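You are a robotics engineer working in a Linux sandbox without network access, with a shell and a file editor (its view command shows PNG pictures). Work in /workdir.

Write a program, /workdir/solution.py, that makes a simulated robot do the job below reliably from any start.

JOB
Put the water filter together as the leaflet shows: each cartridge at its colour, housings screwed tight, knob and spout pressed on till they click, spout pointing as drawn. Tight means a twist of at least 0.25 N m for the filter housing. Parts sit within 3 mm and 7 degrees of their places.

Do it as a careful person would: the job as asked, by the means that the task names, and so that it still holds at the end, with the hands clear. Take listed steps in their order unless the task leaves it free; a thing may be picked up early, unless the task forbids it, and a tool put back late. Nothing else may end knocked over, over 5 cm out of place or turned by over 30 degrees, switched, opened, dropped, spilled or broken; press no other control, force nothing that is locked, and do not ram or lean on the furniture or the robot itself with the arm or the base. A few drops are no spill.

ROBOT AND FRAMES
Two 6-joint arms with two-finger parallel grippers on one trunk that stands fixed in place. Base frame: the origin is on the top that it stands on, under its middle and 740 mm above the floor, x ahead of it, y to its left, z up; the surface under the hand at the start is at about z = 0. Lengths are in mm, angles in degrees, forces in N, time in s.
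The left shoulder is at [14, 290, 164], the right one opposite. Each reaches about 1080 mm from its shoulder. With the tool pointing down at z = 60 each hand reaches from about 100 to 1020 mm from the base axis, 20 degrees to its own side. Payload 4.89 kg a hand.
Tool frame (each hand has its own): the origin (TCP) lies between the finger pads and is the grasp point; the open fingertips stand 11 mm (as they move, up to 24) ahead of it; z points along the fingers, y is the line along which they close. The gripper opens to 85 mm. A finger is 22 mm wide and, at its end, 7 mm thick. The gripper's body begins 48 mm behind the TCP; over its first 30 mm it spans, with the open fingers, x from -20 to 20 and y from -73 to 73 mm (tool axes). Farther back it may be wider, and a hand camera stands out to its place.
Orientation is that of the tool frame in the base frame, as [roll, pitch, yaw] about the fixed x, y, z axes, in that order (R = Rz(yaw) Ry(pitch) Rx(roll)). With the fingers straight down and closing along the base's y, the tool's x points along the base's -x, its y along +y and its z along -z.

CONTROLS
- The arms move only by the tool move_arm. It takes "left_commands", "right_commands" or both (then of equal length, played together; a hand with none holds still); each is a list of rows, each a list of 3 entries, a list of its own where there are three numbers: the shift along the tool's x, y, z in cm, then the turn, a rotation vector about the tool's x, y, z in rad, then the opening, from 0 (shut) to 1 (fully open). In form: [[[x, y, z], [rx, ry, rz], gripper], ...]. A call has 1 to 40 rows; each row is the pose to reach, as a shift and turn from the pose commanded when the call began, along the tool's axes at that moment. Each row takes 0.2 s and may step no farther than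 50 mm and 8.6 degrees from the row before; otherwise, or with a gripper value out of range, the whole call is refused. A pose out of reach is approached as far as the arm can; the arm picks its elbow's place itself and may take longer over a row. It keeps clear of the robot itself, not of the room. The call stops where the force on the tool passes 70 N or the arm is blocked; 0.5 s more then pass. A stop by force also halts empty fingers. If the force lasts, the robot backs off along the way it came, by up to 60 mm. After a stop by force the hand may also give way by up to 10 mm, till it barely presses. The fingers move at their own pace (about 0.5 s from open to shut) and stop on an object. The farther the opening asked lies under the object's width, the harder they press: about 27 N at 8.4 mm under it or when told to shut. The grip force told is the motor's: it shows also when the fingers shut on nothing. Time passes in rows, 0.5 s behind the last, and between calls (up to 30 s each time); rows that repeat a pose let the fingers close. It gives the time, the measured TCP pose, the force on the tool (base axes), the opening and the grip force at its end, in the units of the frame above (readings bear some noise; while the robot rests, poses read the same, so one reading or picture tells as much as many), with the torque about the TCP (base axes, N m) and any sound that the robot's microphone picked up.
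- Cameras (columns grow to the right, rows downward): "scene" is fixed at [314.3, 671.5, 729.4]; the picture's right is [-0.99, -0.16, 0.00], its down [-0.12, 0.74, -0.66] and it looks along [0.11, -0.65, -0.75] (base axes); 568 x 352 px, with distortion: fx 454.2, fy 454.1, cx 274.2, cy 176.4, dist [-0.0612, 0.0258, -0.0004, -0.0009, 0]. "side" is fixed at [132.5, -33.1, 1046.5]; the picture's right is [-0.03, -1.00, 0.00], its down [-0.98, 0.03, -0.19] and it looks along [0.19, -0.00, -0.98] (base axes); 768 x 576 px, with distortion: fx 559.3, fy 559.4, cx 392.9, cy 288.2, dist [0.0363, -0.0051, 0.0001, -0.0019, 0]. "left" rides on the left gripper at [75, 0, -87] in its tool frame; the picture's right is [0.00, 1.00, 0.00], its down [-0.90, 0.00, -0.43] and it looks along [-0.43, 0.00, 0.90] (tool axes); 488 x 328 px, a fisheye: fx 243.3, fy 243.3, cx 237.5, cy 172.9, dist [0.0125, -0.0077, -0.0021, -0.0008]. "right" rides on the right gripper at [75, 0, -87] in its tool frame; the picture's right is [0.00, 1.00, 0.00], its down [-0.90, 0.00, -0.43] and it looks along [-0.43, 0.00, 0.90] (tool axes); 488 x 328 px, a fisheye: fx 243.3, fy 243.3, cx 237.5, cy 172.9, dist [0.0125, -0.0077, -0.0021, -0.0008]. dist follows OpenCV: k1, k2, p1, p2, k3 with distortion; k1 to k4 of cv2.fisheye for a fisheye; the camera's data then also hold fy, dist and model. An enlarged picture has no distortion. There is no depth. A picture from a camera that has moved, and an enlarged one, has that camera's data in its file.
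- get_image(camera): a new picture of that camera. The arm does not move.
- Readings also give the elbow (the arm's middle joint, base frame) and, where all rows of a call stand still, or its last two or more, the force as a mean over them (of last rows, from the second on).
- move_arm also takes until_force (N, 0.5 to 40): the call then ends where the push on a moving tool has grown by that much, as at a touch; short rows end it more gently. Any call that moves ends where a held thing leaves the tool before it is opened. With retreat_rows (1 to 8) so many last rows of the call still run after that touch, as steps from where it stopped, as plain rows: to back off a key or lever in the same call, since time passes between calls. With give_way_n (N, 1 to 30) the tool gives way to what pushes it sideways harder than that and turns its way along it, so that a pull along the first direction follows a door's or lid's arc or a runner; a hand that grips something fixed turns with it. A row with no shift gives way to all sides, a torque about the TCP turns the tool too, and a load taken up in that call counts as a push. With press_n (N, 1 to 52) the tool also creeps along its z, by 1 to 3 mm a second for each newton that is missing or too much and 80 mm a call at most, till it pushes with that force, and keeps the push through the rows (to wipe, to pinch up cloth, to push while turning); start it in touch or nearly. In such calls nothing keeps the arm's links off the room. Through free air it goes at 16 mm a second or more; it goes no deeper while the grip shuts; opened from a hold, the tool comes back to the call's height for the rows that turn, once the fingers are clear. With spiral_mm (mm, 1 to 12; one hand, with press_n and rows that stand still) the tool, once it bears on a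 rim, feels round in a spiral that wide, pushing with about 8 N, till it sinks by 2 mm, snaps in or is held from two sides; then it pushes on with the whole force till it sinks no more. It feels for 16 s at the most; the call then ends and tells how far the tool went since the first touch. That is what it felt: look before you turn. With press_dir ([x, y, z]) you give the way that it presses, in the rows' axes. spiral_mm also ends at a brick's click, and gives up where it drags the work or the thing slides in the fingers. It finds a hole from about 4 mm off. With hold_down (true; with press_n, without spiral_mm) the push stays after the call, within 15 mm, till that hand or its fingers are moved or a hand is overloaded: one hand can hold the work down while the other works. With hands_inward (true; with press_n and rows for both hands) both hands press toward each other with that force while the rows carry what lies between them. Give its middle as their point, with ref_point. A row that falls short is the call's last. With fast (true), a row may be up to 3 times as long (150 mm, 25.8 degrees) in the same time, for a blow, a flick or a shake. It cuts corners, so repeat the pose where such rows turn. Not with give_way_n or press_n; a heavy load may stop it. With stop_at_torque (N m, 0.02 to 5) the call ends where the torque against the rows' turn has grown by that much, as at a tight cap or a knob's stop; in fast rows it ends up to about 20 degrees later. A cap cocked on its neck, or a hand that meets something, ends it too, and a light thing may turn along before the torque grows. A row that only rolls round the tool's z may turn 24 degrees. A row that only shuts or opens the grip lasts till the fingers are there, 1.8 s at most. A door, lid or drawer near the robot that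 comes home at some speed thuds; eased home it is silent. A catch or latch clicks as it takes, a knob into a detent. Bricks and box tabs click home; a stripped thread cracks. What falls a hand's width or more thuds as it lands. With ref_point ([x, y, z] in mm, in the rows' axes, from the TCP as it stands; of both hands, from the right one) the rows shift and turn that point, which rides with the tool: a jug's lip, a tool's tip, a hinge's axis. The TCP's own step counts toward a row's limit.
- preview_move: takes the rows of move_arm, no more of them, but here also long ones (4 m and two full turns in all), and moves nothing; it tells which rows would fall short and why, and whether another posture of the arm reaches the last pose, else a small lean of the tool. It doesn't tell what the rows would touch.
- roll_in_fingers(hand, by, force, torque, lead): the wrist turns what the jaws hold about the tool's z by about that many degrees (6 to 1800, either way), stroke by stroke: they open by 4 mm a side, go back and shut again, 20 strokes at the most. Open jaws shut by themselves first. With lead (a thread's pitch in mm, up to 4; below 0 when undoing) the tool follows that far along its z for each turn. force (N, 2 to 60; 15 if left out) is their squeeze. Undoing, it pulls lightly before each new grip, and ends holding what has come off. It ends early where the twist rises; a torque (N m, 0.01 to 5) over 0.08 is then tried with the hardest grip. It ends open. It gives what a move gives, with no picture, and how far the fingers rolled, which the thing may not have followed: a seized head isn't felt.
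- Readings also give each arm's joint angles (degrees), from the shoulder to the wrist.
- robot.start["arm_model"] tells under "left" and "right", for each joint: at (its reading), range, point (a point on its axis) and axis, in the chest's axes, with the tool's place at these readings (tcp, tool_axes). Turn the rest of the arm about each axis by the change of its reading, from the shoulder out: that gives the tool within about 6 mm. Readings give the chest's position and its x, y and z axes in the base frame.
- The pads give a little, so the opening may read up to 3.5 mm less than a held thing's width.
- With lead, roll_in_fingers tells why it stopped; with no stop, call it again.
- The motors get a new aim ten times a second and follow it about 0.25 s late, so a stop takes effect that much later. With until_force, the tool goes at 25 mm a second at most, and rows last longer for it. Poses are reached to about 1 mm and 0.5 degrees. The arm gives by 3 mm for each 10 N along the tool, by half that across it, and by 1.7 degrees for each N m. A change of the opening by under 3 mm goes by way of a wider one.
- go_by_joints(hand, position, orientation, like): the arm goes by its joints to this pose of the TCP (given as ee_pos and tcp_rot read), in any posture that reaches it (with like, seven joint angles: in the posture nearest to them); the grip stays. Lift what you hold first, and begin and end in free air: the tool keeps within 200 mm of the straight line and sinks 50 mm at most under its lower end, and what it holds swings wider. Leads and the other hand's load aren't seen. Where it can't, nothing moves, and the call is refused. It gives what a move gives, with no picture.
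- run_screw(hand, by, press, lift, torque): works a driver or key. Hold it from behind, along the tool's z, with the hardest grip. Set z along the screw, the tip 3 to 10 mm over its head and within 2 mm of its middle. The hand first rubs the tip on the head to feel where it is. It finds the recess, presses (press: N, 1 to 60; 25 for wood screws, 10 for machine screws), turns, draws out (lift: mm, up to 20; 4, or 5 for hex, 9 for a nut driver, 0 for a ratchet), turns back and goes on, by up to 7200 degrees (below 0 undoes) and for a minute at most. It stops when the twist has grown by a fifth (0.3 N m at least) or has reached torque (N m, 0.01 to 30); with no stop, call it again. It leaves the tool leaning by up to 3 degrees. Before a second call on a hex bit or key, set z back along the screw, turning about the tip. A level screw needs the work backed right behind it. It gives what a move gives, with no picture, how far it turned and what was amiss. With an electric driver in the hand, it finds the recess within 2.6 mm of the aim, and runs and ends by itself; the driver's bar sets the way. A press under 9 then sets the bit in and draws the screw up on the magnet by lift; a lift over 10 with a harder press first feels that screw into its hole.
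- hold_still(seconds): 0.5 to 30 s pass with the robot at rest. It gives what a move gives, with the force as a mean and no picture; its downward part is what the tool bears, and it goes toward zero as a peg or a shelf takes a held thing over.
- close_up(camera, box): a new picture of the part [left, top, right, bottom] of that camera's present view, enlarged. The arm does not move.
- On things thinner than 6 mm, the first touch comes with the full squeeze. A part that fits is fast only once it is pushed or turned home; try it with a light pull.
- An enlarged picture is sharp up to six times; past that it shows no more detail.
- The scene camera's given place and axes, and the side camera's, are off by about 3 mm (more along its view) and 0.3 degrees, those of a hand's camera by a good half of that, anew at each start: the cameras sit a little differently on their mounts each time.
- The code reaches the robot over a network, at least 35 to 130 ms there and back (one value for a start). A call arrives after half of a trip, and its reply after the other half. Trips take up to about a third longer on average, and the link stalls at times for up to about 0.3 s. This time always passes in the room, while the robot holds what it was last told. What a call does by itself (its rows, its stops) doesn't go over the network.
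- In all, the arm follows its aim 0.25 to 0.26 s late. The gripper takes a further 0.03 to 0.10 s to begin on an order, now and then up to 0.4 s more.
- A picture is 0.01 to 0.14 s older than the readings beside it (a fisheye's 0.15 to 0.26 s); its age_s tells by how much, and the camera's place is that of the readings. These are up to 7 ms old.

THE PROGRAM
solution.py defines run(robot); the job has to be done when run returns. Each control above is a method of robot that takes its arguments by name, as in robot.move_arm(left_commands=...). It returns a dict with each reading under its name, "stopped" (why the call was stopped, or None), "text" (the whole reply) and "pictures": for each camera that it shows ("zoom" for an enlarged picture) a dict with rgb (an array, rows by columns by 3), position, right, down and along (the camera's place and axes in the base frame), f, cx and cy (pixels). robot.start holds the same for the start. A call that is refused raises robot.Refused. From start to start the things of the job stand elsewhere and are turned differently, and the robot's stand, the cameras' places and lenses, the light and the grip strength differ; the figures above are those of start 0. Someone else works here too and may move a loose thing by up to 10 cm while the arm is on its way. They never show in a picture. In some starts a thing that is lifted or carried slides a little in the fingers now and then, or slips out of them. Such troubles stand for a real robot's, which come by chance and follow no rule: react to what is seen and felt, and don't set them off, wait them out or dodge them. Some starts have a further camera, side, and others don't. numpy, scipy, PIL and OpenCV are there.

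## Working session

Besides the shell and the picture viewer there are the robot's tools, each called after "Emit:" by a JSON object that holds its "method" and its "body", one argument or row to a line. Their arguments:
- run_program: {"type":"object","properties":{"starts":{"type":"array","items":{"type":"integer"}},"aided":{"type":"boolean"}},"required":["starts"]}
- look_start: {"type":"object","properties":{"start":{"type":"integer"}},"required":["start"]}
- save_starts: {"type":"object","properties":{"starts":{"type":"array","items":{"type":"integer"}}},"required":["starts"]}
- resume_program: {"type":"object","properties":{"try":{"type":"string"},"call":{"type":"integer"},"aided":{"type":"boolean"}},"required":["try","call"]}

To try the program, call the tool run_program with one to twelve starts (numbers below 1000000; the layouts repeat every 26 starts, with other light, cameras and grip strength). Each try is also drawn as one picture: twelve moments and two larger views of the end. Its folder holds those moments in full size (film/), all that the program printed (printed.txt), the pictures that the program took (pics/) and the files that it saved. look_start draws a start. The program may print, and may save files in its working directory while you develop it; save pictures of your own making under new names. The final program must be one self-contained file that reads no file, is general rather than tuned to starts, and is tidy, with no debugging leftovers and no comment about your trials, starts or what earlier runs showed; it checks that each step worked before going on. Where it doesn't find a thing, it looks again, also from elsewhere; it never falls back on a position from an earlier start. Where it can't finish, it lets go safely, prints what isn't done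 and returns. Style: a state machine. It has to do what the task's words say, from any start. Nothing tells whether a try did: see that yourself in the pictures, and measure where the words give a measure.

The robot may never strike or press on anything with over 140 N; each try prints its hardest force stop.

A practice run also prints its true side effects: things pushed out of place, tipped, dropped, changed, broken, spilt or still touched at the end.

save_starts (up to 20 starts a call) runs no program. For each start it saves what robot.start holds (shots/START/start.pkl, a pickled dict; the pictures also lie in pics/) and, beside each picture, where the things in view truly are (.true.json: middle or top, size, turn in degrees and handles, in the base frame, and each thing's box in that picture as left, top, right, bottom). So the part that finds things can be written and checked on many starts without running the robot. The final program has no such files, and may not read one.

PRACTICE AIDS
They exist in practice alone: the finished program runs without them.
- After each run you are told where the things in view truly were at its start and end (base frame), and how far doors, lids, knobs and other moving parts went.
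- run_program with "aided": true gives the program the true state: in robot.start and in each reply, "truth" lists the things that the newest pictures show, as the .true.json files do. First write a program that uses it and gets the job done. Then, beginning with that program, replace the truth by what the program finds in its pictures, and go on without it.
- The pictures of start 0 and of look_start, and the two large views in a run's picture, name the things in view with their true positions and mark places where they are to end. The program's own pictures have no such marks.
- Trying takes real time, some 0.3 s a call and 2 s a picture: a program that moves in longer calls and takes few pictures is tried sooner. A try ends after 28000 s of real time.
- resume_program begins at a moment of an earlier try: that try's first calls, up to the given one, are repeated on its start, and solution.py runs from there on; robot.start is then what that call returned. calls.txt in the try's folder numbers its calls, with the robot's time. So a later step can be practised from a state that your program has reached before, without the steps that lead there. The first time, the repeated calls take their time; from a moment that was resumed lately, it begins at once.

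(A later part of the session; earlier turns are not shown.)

Emit:
{"method": "run_program", "body": {
  "starts": [1,2,3],
  "aided": true
}}

```text
start 1: the program ran to its end; ended at 429 s after 240 calls; force stops 0; side effects: none; picture: runs/024_start1/film.png
truly, at the start (base frame, mm): filter seal middle [276.0, 183.0, 20.0], turned 70.0 degrees; sediment cartridge middle [459.0, 297.0, 45.0], turned -116.0 degrees; filter seal middle [250.0, 113.0, 20.0], turned 70.0 degrees; carbon cartridge middle [364.0, 296.0, 45.0], turned -101.0 degrees; filter seal middle [225.0, 42.0, 20.0], turned 70.0 degrees; mineral cartridge middle [426.0, 365.0, 45.0], turned -71.0 degrees; filter housing middle [204.0, -219.0, 59.0], turned 5.0 degrees; filter housing middle [326.0, -338.0, 59.0], turned 22.0 degrees; filter housing middle [290.0, -166.0, 59.0], turned -64.0 degrees; filter spout middle [495.0, -338.0, 101.0], turned -71.0 degrees; filter tap knob middle [166.0, -60.0, 12.0], turned -107.0 degrees; spout holder middle [486.0, -310.0, 23.0], turned -96.0 degrees; water filter leaflet middle [631.0, 15.0, 133.0], turned -83.0 degrees; tall plate hoop middle [506.0, -580.0, 64.0], turned -90.0 degrees; tall plate hoop middle [464.0, -580.0, 64.0], turned -90.0 degrees; tall plate hoop middle [422.0, -580.0, 64.0], turned -90.0 degrees
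truly, at the end (base frame, mm): filter seal middle [276.0, 183.0, 20.0], turned 70.0 degrees; sediment cartridge middle [459.0, 297.0, 45.0], turned -116.0 degrees; filter seal middle [250.0, 113.0, 20.0], turned 70.0 degrees; carbon cartridge middle [364.0, 296.0, 45.0], turned -101.0 degrees; filter seal middle [225.0, 42.0, 20.0], turned 70.0 degrees; mineral cartridge middle [426.0, 365.0, 45.0], turned -71.0 degrees; filter housing middle [204.0, -219.0, 59.0], turned 5.0 degrees; filter housing middle [326.0, -338.0, 59.0], turned 22.0 degrees; filter housing middle [290.0, -166.0, 59.0], turned -64.0 degrees; filter spout middle [432.0, -136.0, 114.0], turned -83.0 degrees; filter tap knob middle [166.0, -60.0, 12.0], turned -107.0 degrees
plan p
Not done: the spout at (138, 24) on the base.
t 429.0 real 996 calls 240

start 2: the program ran to its end; ended at 436 s after 237 calls; force stops 0; side effects: none; picture: runs/024_start2/film.png
truly, at the start (base frame, mm): filter seal middle [272.0, 210.0, 20.0], turned 61.0 degrees; sediment cartridge middle [435.0, 365.0, 45.0], turned -126.0 degrees; filter seal middle [235.0, 144.0, 20.0], turned 61.0 degrees; carbon cartridge middle [584.0, 423.0, 45.0], turned -154.0 degrees; filter seal middle [198.0, 79.0, 20.0], turned 61.0 degrees; mineral cartridge middle [293.0, 376.0, 45.0], turned 126.0 degrees; filter housing middle [247.0, -111.0, 59.0], turned 94.0 degrees; filter housing middle [367.0, -249.0, 59.0], turned 120.0 degrees; filter housing middle [375.0, -149.0, 59.0], turned 125.0 degrees; filter spout middle [549.0, -219.0, 101.0], turned -39.0 degrees; filter tap knob middle [306.0, -11.0, 12.0], turned 164.0 degrees; spout holder middle [526.0, -201.0, 23.0], turned -64.0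 degrees; water filter leaflet middle [638.0, 146.0, 133.0], turned -90.0 degrees; tall plate hoop middle [506.0, -480.0, 64.0], turned -90.0 degrees; tall plate hoop middle [464.0, -480.0, 64.0], turned -90.0 degrees; tall plate hoop middle [422.0, -480.0, 64.0], turned -90.0 degrees
truly, at the end (base frame, mm): filter seal middle [272.0, 210.0, 20.0], turned 61.0 degrees; sediment cartridge middle [435.0, 365.0, 45.0], turned -126.0 degrees; filter seal middle [235.0, 144.0, 20.0], turned 61.0 degrees; carbon cartridge middle [584.0, 423.0, 45.0], turned -154.0 degrees; filter seal middle [198.0, 79.0, 20.0], turned 61.0 degrees; mineral cartridge middle [293.0, 376.0, 45.0], turned 126.0 degrees; filter housing middle [247.0, -111.0, 59.0], turned 94.0 degrees; filter housing middle [367.0, -249.0, 59.0], turned 120.0 degrees; filter housing middle [375.0, -149.0, 59.0], turned 125.0 degrees; filter spout middle [434.0, -36.0, 114.0], turned -84.0 degrees; filter tap knob middle [306.0, -11.0, 12.0], turned 164.0 degrees
plan p
Not done: the spout at (138, 24) on the base.
t 435.6 real 1014 calls 237

start 3: the program ran to its end; ended at 426 s after 235 calls; force stops 0; side effects: none; picture: runs/024_start3/film.png
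truly, at the start (base frame, mm): filter seal middle [209.0, 189.0, 20.0], turned 81.0 degrees; sediment cartridge middle [476.0, 439.0, 45.0], turned 20.0 degrees; filter seal middle [196.0, 115.0, 20.0], turned 81.0 degrees; carbon cartridge middle [463.0, 318.0, 45.0], turned -68.0 degrees; filter seal middle [184.0, 41.0, 20.0], turned 81.0 degrees; mineral cartridge middle [344.0, 313.0, 45.0], turned -95.0 degrees; filter housing middle [217.0, -166.0, 59.0], turned 51.0 degrees; filter housing middle [271.0, -305.0, 59.0], turned 21.0 degrees; filter housing middle [323.0, -177.0, 59.0], turned 79.0 degrees; filter spout middle [475.0, -278.0, 101.0], turned -71.0 degrees; filter tap knob middle [116.0, -45.0, 12.0], turned 155.0 degrees; water filter leaflet middle [619.0, 100.0, 133.0], turned -90.0 degrees; spout holder middle [466.0, -251.0, 23.0], turned -96.0 degrees; water filter base middle [363.0, 80.0, 32.0], turned -90.0 degrees; tall plate hoop middle [456.0, -530.0, 64.0], turned -90.0 degrees
truly, at the end (base frame, mm): filter seal middle [209.0, 189.0, 20.0], turned 81.0 degrees; sediment cartridge middle [476.0, 439.0, 45.0], turned 20.0 degrees; filter seal middle [196.0, 115.0, 20.0], turned 81.0 degrees; carbon cartridge middle [463.0, 318.0, 45.0], turned -68.0 degrees; filter seal middle [184.0, 41.0, 20.0], turned 81.0 degrees; mineral cartridge middle [344.0, 313.0, 45.0], turned -95.0 degrees; filter housing middle [217.0, -166.0, 59.0], turned 51.0 degrees; filter housing middle [271.0, -305.0, 59.0], turned 21.0 degrees; filter housing middle [323.0, -177.0, 59.0], turned 79.0 degrees; filter spout middle [387.0, -85.0, 114.0], turned -73.0 degrees; filter tap knob middle [116.0, -45.0, 12.0], turned 155.0 degrees
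plan p
Not done: the spout at (138, 24) on the base.
t 426.2 real 970 calls 235
```

```bash
cd /workdir && ls && wc -l src/*.py && ls runs | tail -20
```

```text
__pycache__
dev
log.txt
pics
runs
shots
solution.py
src
start0
  178 src/a_head.py
  127 src/b_kin.py
  142 src/c_parts.py
  421 src/d_vision.py
  190 src/e_scene.py
  270 src/f_arm.py
  177 src/g_plan.py
  439 src/h_job.py
 1944 total
022_start35
022_start36
022_start37
022_start41
022_start50
023_start0
023_start15
023_start16
023_start17
023_start18
023_start19
023_start20
023_start21
023_start22
023_start23
023_start24
023_start25
024_start1
024_start2
024_start3
```

```bash
cd /workdir && cat src/h_job.py
```

```text
# ---------------------------------------------------------------------------------------------
# The job
# ---------------------------------------------------------------------------------------------

# From where the table is searched: which hand, its place, its yaw and its lean.
OUTLOOKS = [(0, (385, 240, 430), 0, -15), (1, (385, -140, 430), 0, -15),
            (0, (250, 150, 400), 0, -20), (1, (270, -200, 400), 0, -20),
            (0, (430, 260, 350), 0, 0), (1, (430, -160, 350), 0, 0),
            (0, (350, 80, 400), -90, -10), (1, (350, -20, 400), 90, -10)]
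# From where a camera's mount is measured, over the base; the last place faces the labels.
MOUNT_VIEWS = [((-40, 0, 175), 0), ((40, 0, 175), 180), ((0, -100, 190), 90)]
MOUNT_ZOOM = [158, 40, 318, 200]
PITCH, TIGHT = 3, 0.4
MOST_SETBACKS = 12


class State(Enum):
    SURVEY = auto()
    CALIBRATE = auto()
    CHOOSE = auto()
    INSPECT = auto()
    SHOVE = auto()
    AIM = auto()
    GRASP = auto()
    CARRY = auto()
    SET_DOWN = auto()
    ALIGN = auto()
    INSERT = auto()
    SCREW = auto()
    CLICK = auto()
    RELEASE = auto()
    CHECK = auto()
    RECOVER = auto()
    FINISH = auto()
    END = auto()


@dataclass(eq=False)
class Step:
    kind: Kind
    spot: tuple
    setbacks: int = 0
    first_sound: int = 0        # the sounds from this one on belong to the step
    is_tight: bool = False


class Job:
    """The state machine. Each state is a method that returns the next state or raises a Setback."""

    def __init__(self, robot):
        self.rig = Rig(robot)
        self.scene = self.rig.scene
        self.steps = self.leaflet_steps(CARTRIDGES)
        self.arm, self.grip = self.rig.arms[0], None
        self.tried = []     # tool poses of looks, shoves and failed grasps, which had better not be repeated

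    @staticmethod
    def leaflet_steps(cartridges):
        return ([Step(SEAL, neck) for neck in NECKS] + [Step(*pair) for pair in zip(cartridges, NECKS)]
                + [Step(HOUSING, neck) for neck in NECKS] + [Step(KNOB, STEM), Step(SPOUT, SOCKET)])

    def run(self):
        state = State.SURVEY
        while state is not State.END:
            try:
                state = getattr(self, state.name.lower())()
            except (Setback, self.rig.robot.Refused) as trouble:
                print(f"{state.name.lower()}: {trouble}")
                if state is State.FINISH:
                    break
                self.step.setbacks += 1
                state = State.RECOVER
            if state is not State.END and self.steps and self.step.setbacks > MOST_SETBACKS:
                state = State.FINISH
        for step in self.steps:
            print(f"Not done: the {step.kind.name} at {step.spot} on the base.")
        if not self.steps:
            print("The water filter is assembled.")

    @property
    def step(self):
        return self.steps[0]

    @property
    def seat(self):
        return self.scene.base.pose @ Pose((*self.step.spot, self.step.kind.seat))

    @property
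    def foot(self):
        """The height of the held part's foot."""
        return self.arm.held[0].pose.p[2]

    @property
    def passing_height(self):
        """At which the part's foot is safely above all that stands on its seat."""
        return 16 + max(solid.hull[:, 2].max() for solid in self.scene.base.kind.solids
                        if norm(solid.pose.p[:2] - self.step.spot) < 5)

    @property
    def has_clicked(self):
        sounds = self.rig.sounds[self.step.first_sound:]
        return bool(sounds) and sounds[-1] != "pop"

    def over_seat(self, height):
        """The tool pose that has the held part upright over its seat, with its foot at this height."""
        held = self.arm.held[0].pose
        axes = self.seat.R if self.step.kind is SPOUT else turn_onto(held.axis, UP) @ held.R
        return Pose((*self.seat.p[:2], height), axes) @ self.arm.load.pose.inverse()

    def yaw_error(self, pose):
        return heading(self.seat.R.T @ pose.R[:, 0])

    def is_on_seat(self, part):
        return part.kind is self.step.kind and norm((part.pose.p - self.seat.p)[:2]) < 4 and part.pose.tilt < 7

    def is_home(self, part):
        error = part.pose.p - self.seat.p
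        if part.kind is SPOUT and abs(self.yaw_error(part.pose)) > 4.5:
            return False
        is_fast = {HOUSING: self.step.is_tight, KNOB: self.has_clicked, SPOUT: self.has_clicked}.get(part.kind, True)
        return self.is_on_seat(part) and error[2] < 4.5 and is_fast

    def find_on_seat(self, views):
        """Whether the pictures show the step's part on its seat, at any height; if so, the scene learns of it."""
        kind = self.step.kind
        self.scene.loose = [part for part in self.scene.loose if not self.is_on_seat(part)]
        guesses = [self.seat.raised(rise) for rise in np.arange(0, kind.entry - kind.seat + 3, 4)]
        if kind is SPOUT:
            guesses += [self.seat @ upright(rise * UP, yaw) for rise, yaw in product((0, 8), range(-42, 43, 7))]
        best = max((best_fit([view], kind, guesses, (1, 1, 2, 1, 1, 3 * (kind is SPOUT)), 4, self.scene.things)
                    for view in views), key=lambda found: found.evidence)
        part = Thing(kind, best.pose)
        if best.support < 0.25 or not self.is_on_seat(part):
            return False
        self.scene.loose.append(part)
        return True

    def look_at(self, part, faces, angle=0):
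        """A picture that shows one of these faces of a part; None if no camera gets there."""
        for self.arm, tool in islice(outlooks(self.rig, part, faces, angle, self.tried), 12):
            self.arm.other.park()
            self.arm.opening = FULL_GAP
            if self.arm.travel(tool):
                self.tried.append(tool)
                return self.arm.look()
        return None

    def let_go(self):
        arm = self.arm
        arm.relax()
        arm.load = None
        arm.set_fingers(self.step.kind.width + FINGER_PLAY)
        arm.withdraw()

    # -- the states --

    def survey(self):
        """Look over the table, from more and more places, until all that is needed has been seen."""
        scene, views = self.scene, []
        needed = [step.kind for step in self.steps[bool(self.arm.load):]]
        for index, (hand, point, yaw, lean) in enumerate(OUTLOOKS):
            arm = self.rig.arms[hand]
            arm.other.park()
            if arm.load or not arm.travel(tool_pose(point, yaw, lean)):
                continue
            views.append(arm.look())
            if index == 0 or not scene.find_base(views):
                continue
            scene.find_leaflet(views)
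            scene.find_supports(views)
            scene.follow(views)
            if arm.is_calibrated and not self.arm.load:
                self.find_on_seat(views)
            if scene.complete(views, needed) and scene.leaflet:
                break
        if not scene.leaflet:
            raise Setback("the base and its leaflet are not to be seen")
        if not all(arm.is_calibrated for arm in self.rig.arms):
            return State.CALIBRATE
        return State.CARRY if self.arm.load else State.CHOOSE

    def calibrate(self):
        """Measure how each camera sits on its hand, with the base as the gauge, and read the labels."""
        scene = self.scene
        for arm in sorted(self.rig.arms, key=Arm.is_parked):
            if arm.is_calibrated:
                continue
            arm.other.park()
            views = []
            for point, yaw in MOUNT_VIEWS:
                tool = scene.base.pose @ tool_pose(point, yaw)
                if any(arm.travel(tool.raised(height)) for height in (0, 50)):
                    views += [arm.look(MOUNT_ZOOM), arm.look()]
            if len(views) < 4:
                raise Setback(f"the {arm.side} camera gets no good view of the base")
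            scene.find_base(views[-1:])
            found = fit(views, scene.base, (3, 3, 0, 0, 0, 1), 8, scene.loose, mount_spread=(2, 2, 2, 0.2, 0.2, 0.2))
            if found.support < 0.45:
                raise Setback(f"the {arm.side} camera's pictures of the base don't agree")
            scene.base.pose, arm.is_calibrated = found.pose, True
            arm.mount = views[-1].mount = arm.mount @ found.mount_error
            self.steps = self.leaflet_steps(scene.read_labels(views[-1]))
            scene.follow(views[-1:])
        return State.CHOOSE

    def choose(self):
        """Pick a part for the step, an arm and a grasp, and go to above it."""
        kind = self.step.kind
        parts = self.scene.parts(kind)
        seated = [part for part in parts if self.is_on_seat(part)]
        if seated and self.is_home(seated[0]):
            self.scene.mount(seated[0], self.steps.pop(0).spot)
            if self.steps:
                self.step.first_sound = len(self.rig.sounds)
            return State.CHOOSE if self.steps else State.FINISH
        if not parts:
            self.scene.mirages.clear()
            raise Setback(f"no {kind.name} is to be seen")
        if not seated and any(part.is_doubtful for part in parts):
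            return State.INSPECT
        standing = [part for part in parts if part.is_standing]
        for group in [seated] if seated else [[part] for part in parts if part not in standing] + [standing]:
            for goal, lean in tactics(group[0])[:1 if seated else None] if group else ():
                for self.grip in grasps(self.rig, group, lean, goal, self.seat, self.tried):
                    self.arm = self.grip.arm
                    self.arm.other.park()
                    self.arm.opening = min(kind.width + FINGER_PLAY, FULL_GAP)
                    if self.arm.travel(self.grip.tool.raised(HOVER), then=[self.grip.tool]):
                        return State.AIM
        if seated:
            raise Setback(f"no hand can reach the {kind.name}")
        return State.SHOVE

    def inspect(self):
        """Look at a part that may have fallen: how it rests, and which of its ends has the hole."""
        scene, kind = self.scene, self.step.kind
        part = next(part for part in scene.parts(kind) if part.is_doubtful)
        part.is_doubtful = False
        top, around = [Pose(part.middle, TOOL_DOWN)], np.r_[part.middle + circle(kind.height / 2 + 30, 0), part.skin]
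        zooms = []
        for angle in (45, 0):
            view = self.look_at(part, top, angle)
            if view:
                zooms.append(self.arm.zoom(view, around))
        if view and not scene.identify(part, view, zooms):
            raise Setback(f"the {kind.name} is not where it seemed to be")
        if kind is KNOB or kind in CARTRIDGES:
            if part.is_lying:
                view = self.look_at(part, [part.pose, part.reversed_pose])
            if view:
                part.pose = min(part.pose, part.reversed_pose, key=lambda end: norm(end.p - view.pose.p))
                zoom = self.arm.zoom(view, part.pose(circle(kind.width / 2, 0)))
                end = fit([zoom], part, (2, 2, 0, 0, 0, 0), 4, scene.others(part)).pose
                part.pose = part.pose if has_hole(zoom, end, kind.width / 2) else part.reversed_pose
        return State.CHOOSE

    def shove(self):
        """Push a part that no grasp reaches away from what hems it in."""
        kind = self.step.kind
        for part in self.scene.parts(kind):
            part.is_doubtful = self.scene.upset = True
            fresh = (shove for shove in shoves(self.rig, part) if not any(is_close(shove[1], p) for p in self.tried))
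            for self.arm, start, end in islice(fresh, 10 * (not part.is_standing)):
                self.arm.other.park()
                self.arm.opening = 0
                if self.arm.travel(start.raised(HOVER), then=[start, end, end.raised(HOVER)]):
                    self.tried.append(start)
                    self.scene.loose.remove(part)
                    if not self.arm.feel_to(start, speed=25, force=4):
                        self.arm.feel_to(end, speed=20, force=4)
                    self.arm.glide(self.arm.aim.raised(HOVER), speed=40)
                    self.step.setbacks += 0.5
                    return State.SURVEY
        raise Setback(f"no hand can reach the {kind.name}")

    def aim(self):
        """Look at the part from close by, and find its place exactly."""
        scene, part, expected = self.scene, self.grip.part, self.grip.tool
        view = self.arm.look()
        if part.kind is SEAL:
            scene.board = scene.find_stand([view], BOARD, scene.board) or scene.board
        if part.kind is SPOUT:
            scene.holder = scene.find_stand([view], HOLDER, scene.holder) or scene.holder
        scene.follow([view])
        if is_close(self.grip.tool, expected) and not part.is_doubtful:
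            if view.shows(view.project(part.middle)) and not scene.measure(part, view, self.arm.closer(view, part)):
                raise Setback(f"the {part.kind.name} is not where it was seen")
            tool = self.grip.tool
            is_free = effort(self.arm, tool, part.kind.width, part, slack=2) < np.inf
            if is_close(tool, expected) and is_free and not self.arm.refusal([tool]):
                return State.GRASP
        self.step.setbacks += 0.25
        return State.CHOOSE

    def grasp(self):
        arm, part, tool = self.arm, self.grip.part, self.grip.tool
        arm.glide(tool.raised(HOVER * 0.8), speed=80)
        if arm.feel_to(tool, speed=25, force=4):
            if norm(arm.pose.p - tool.p) > 4:
                raise Setback(f"the fingers met something on their way to the {part.kind.name}")
            arm.glide(arm.aim.raised(2))
        arm.set_fingers(part.kind.width - SQUEEZE)
        self.scene.loose.remove(part)
        if abs(arm.gap - part.kind.width) > 4:
            self.scene.upset = True
            raise Setback(f"the fingers did not close on the {part.kind.name}")
        held = arm.pose.inverse() @ part.pose
        arm.load = Thing(part.kind, held.shifted(-held(self.grip.hold.p)[1] * Y))
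        if self.is_on_seat(part) and self.foot < part.kind.entry and part.kind in (HOUSING, KNOB, SPOUT):
            return State.SCREW if part.kind is HOUSING else State.CLICK
        arm.glide(arm.aim.raised(HOVER * 0.8), speed=60)
        return State.CARRY

    def carry(self):
        arm, goal, hold = self.arm, self.grip.goal, self.arm.load.pose.inverse()
        arm.other.park()
        poses = [pose for _, pose in placings(arm, self.grip.part, hold, goal, self.seat, slack=3)[:8]]
        for pose in poses + [self.grip.part.pose] * (goal is not Goal.SEAT):
            tool, rise = pose @ hold, self.passing_height - pose.p[2] if goal is Goal.SEAT else HOVER
            if arm.travel(tool.raised(rise), then=[tool, tool.raised(HOVER)]):
                return State.ALIGN if goal is Goal.SEAT else State.SET_DOWN
        raise Setback(f"there is no way to take the {self.step.kind.name} along")

    def set_down(self):
        """Lower the part onto what is under it, and leave it there."""
        arm = self.arm
        arm.feel_to(arm.aim.raised(-HOVER - 10), speed=12, force=3)
        self.scene.loose.append(Thing(arm.load.kind, arm.held[0].pose, is_doubtful=True))
        self.scene.upset = True
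        self.step.setbacks += 0.5
        self.let_go()
        return State.CHOOSE

    def align(self):
        """See the held part and the base in one picture, and bring the part over its seat."""
        arm = self.arm
        for _ in range(4):
            view = arm.look()
            if not arm.find_load(view):
                raise Setback(f"the {self.step.kind.name} is not to be made out in the fingers")
            if not self.scene.find_base([view], arm.held):
                raise Setback("the base is not where it was")
            goal = self.over_seat(self.passing_height)
            off = norm((goal.p - arm.pose.p)[:2]) + turn_angle(goal.R.T @ arm.pose.R)
            if off > 25:
                self.step.setbacks += 0.25
                return State.CARRY
            if off < 3:
                break
            arm.glide(goal, speed=60)
        return State.INSERT

    def insert(self):
        arm, kind = self.arm, self.step.kind
        arm.glide(self.over_seat(self.passing_height - 6), speed=60)
        if kind is HOUSING and arm.feel_to(self.over_seat(kind.entry + 10), speed=25, force=3):
            raise Setback("the housing does not pass over the cartridge")
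        if kind is SEAL:
            arm.feel_to(self.over_seat(kind.entry + 6), speed=25, force=3)
        if not arm.feel_to(self.over_seat(kind.seat - 6), speed=10, force=3):
            raise Setback(f"the {kind.name} meets nothing where its seat should be")
        if kind is HOUSING:
            is_coaxial = arm.load.pose.tilt > 178.5 and norm(arm.load.pose(kind.pinch)[:2]) < 1.5
            return State.SCREW if is_coaxial else State.RELEASE
        if self.foot > kind.entry - 6:
            arm.press(max(kind.push, 8), spiral_mm=4)
        if self.foot > kind.entry - 6:
            raise Setback(f"the {kind.name} does not find its seat")
        return State.CLICK if kind in (KNOB, SPOUT) else State.RELEASE

    def screw(self):
        arm = self.arm
        arm.press(HOUSING.push)
        arm.relax()
        arm.load = None
        for _ in range(3):
            reply = self.rig.call("roll_in_fingers", hand=arm.side, by=1500, force=20, torque=TIGHT, lead=PITCH)
            if reply["stopped"]:
                break
        arm.opening = arm.gap
        arm.track()
        self.step.is_tight = "torque asked for" in reply["text"]
        return State.RELEASE

    def click(self):
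        """Press the knob or the spout home; a spout that points aside is first turned in its socket."""
        arm, held = self.arm, self.arm.held[0].pose
        if self.step.kind is SPOUT and abs(self.yaw_error(held)) > 3:
            swivel = upright(held.p, -self.yaw_error(held)) @ Pose(-held.p)
            arm.play([between(arm.aim, swivel @ arm.aim, share) for share in np.linspace(0.04, 1, 25)],
                     stop_at_torque=0.4)
        for share in (1, 1.3):
            if not self.has_clicked:
                arm.press(share * self.step.kind.push)
        return State.RELEASE

    def release(self):
        self.let_go()
        return State.CHECK

    def check(self):
        view = self.arm.look()
        if not self.scene.find_base([view], [Thing(self.step.kind, self.seat)]):
            raise Setback("the base is not where it was")
        if not self.find_on_seat([self.arm.closer(view, Thing(self.step.kind, self.seat))]):
            raise Setback(f"the {self.step.kind.name} is not to be seen on its seat")
        if not self.is_home(self.scene.loose[-1]):
            self.step.setbacks += 1
        return State.CHOOSE

    def recover(self):
        """Draw the hand clear, with its load if it still has it, and look afresh."""
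        arm = self.arm
        if not arm.load and arm.opening < self.step.kind.width + 5:
            arm.set_fingers(self.step.kind.width + FINGER_PLAY)
        if arm.pose.p[2] < 260:
            arm.withdraw()
        if self.grip:
            self.tried.append(self.grip.tool)
            self.grip.setbacks += 1
        if not arm.load or self.grip.setbacks % 3 == 2:
            return State.SURVEY
        if self.grip.setbacks % 3 == 0 and self.grip.goal is Goal.SEAT and self.step.kind is not SPOUT:
            self.grip.goal = Goal.UPRIGHT
        return State.CARRY

    def finish(self):
        """Put back what is still held, and take the hands clear."""
        arm = self.arm
        if arm.load:
            arm.travel((self.grip.part.pose @ arm.load.pose.inverse()).raised(HOVER))
            self.set_down()
        arm.park()
        arm.other.park()
        return State.END


def run(robot):
    Job(robot).run()
```

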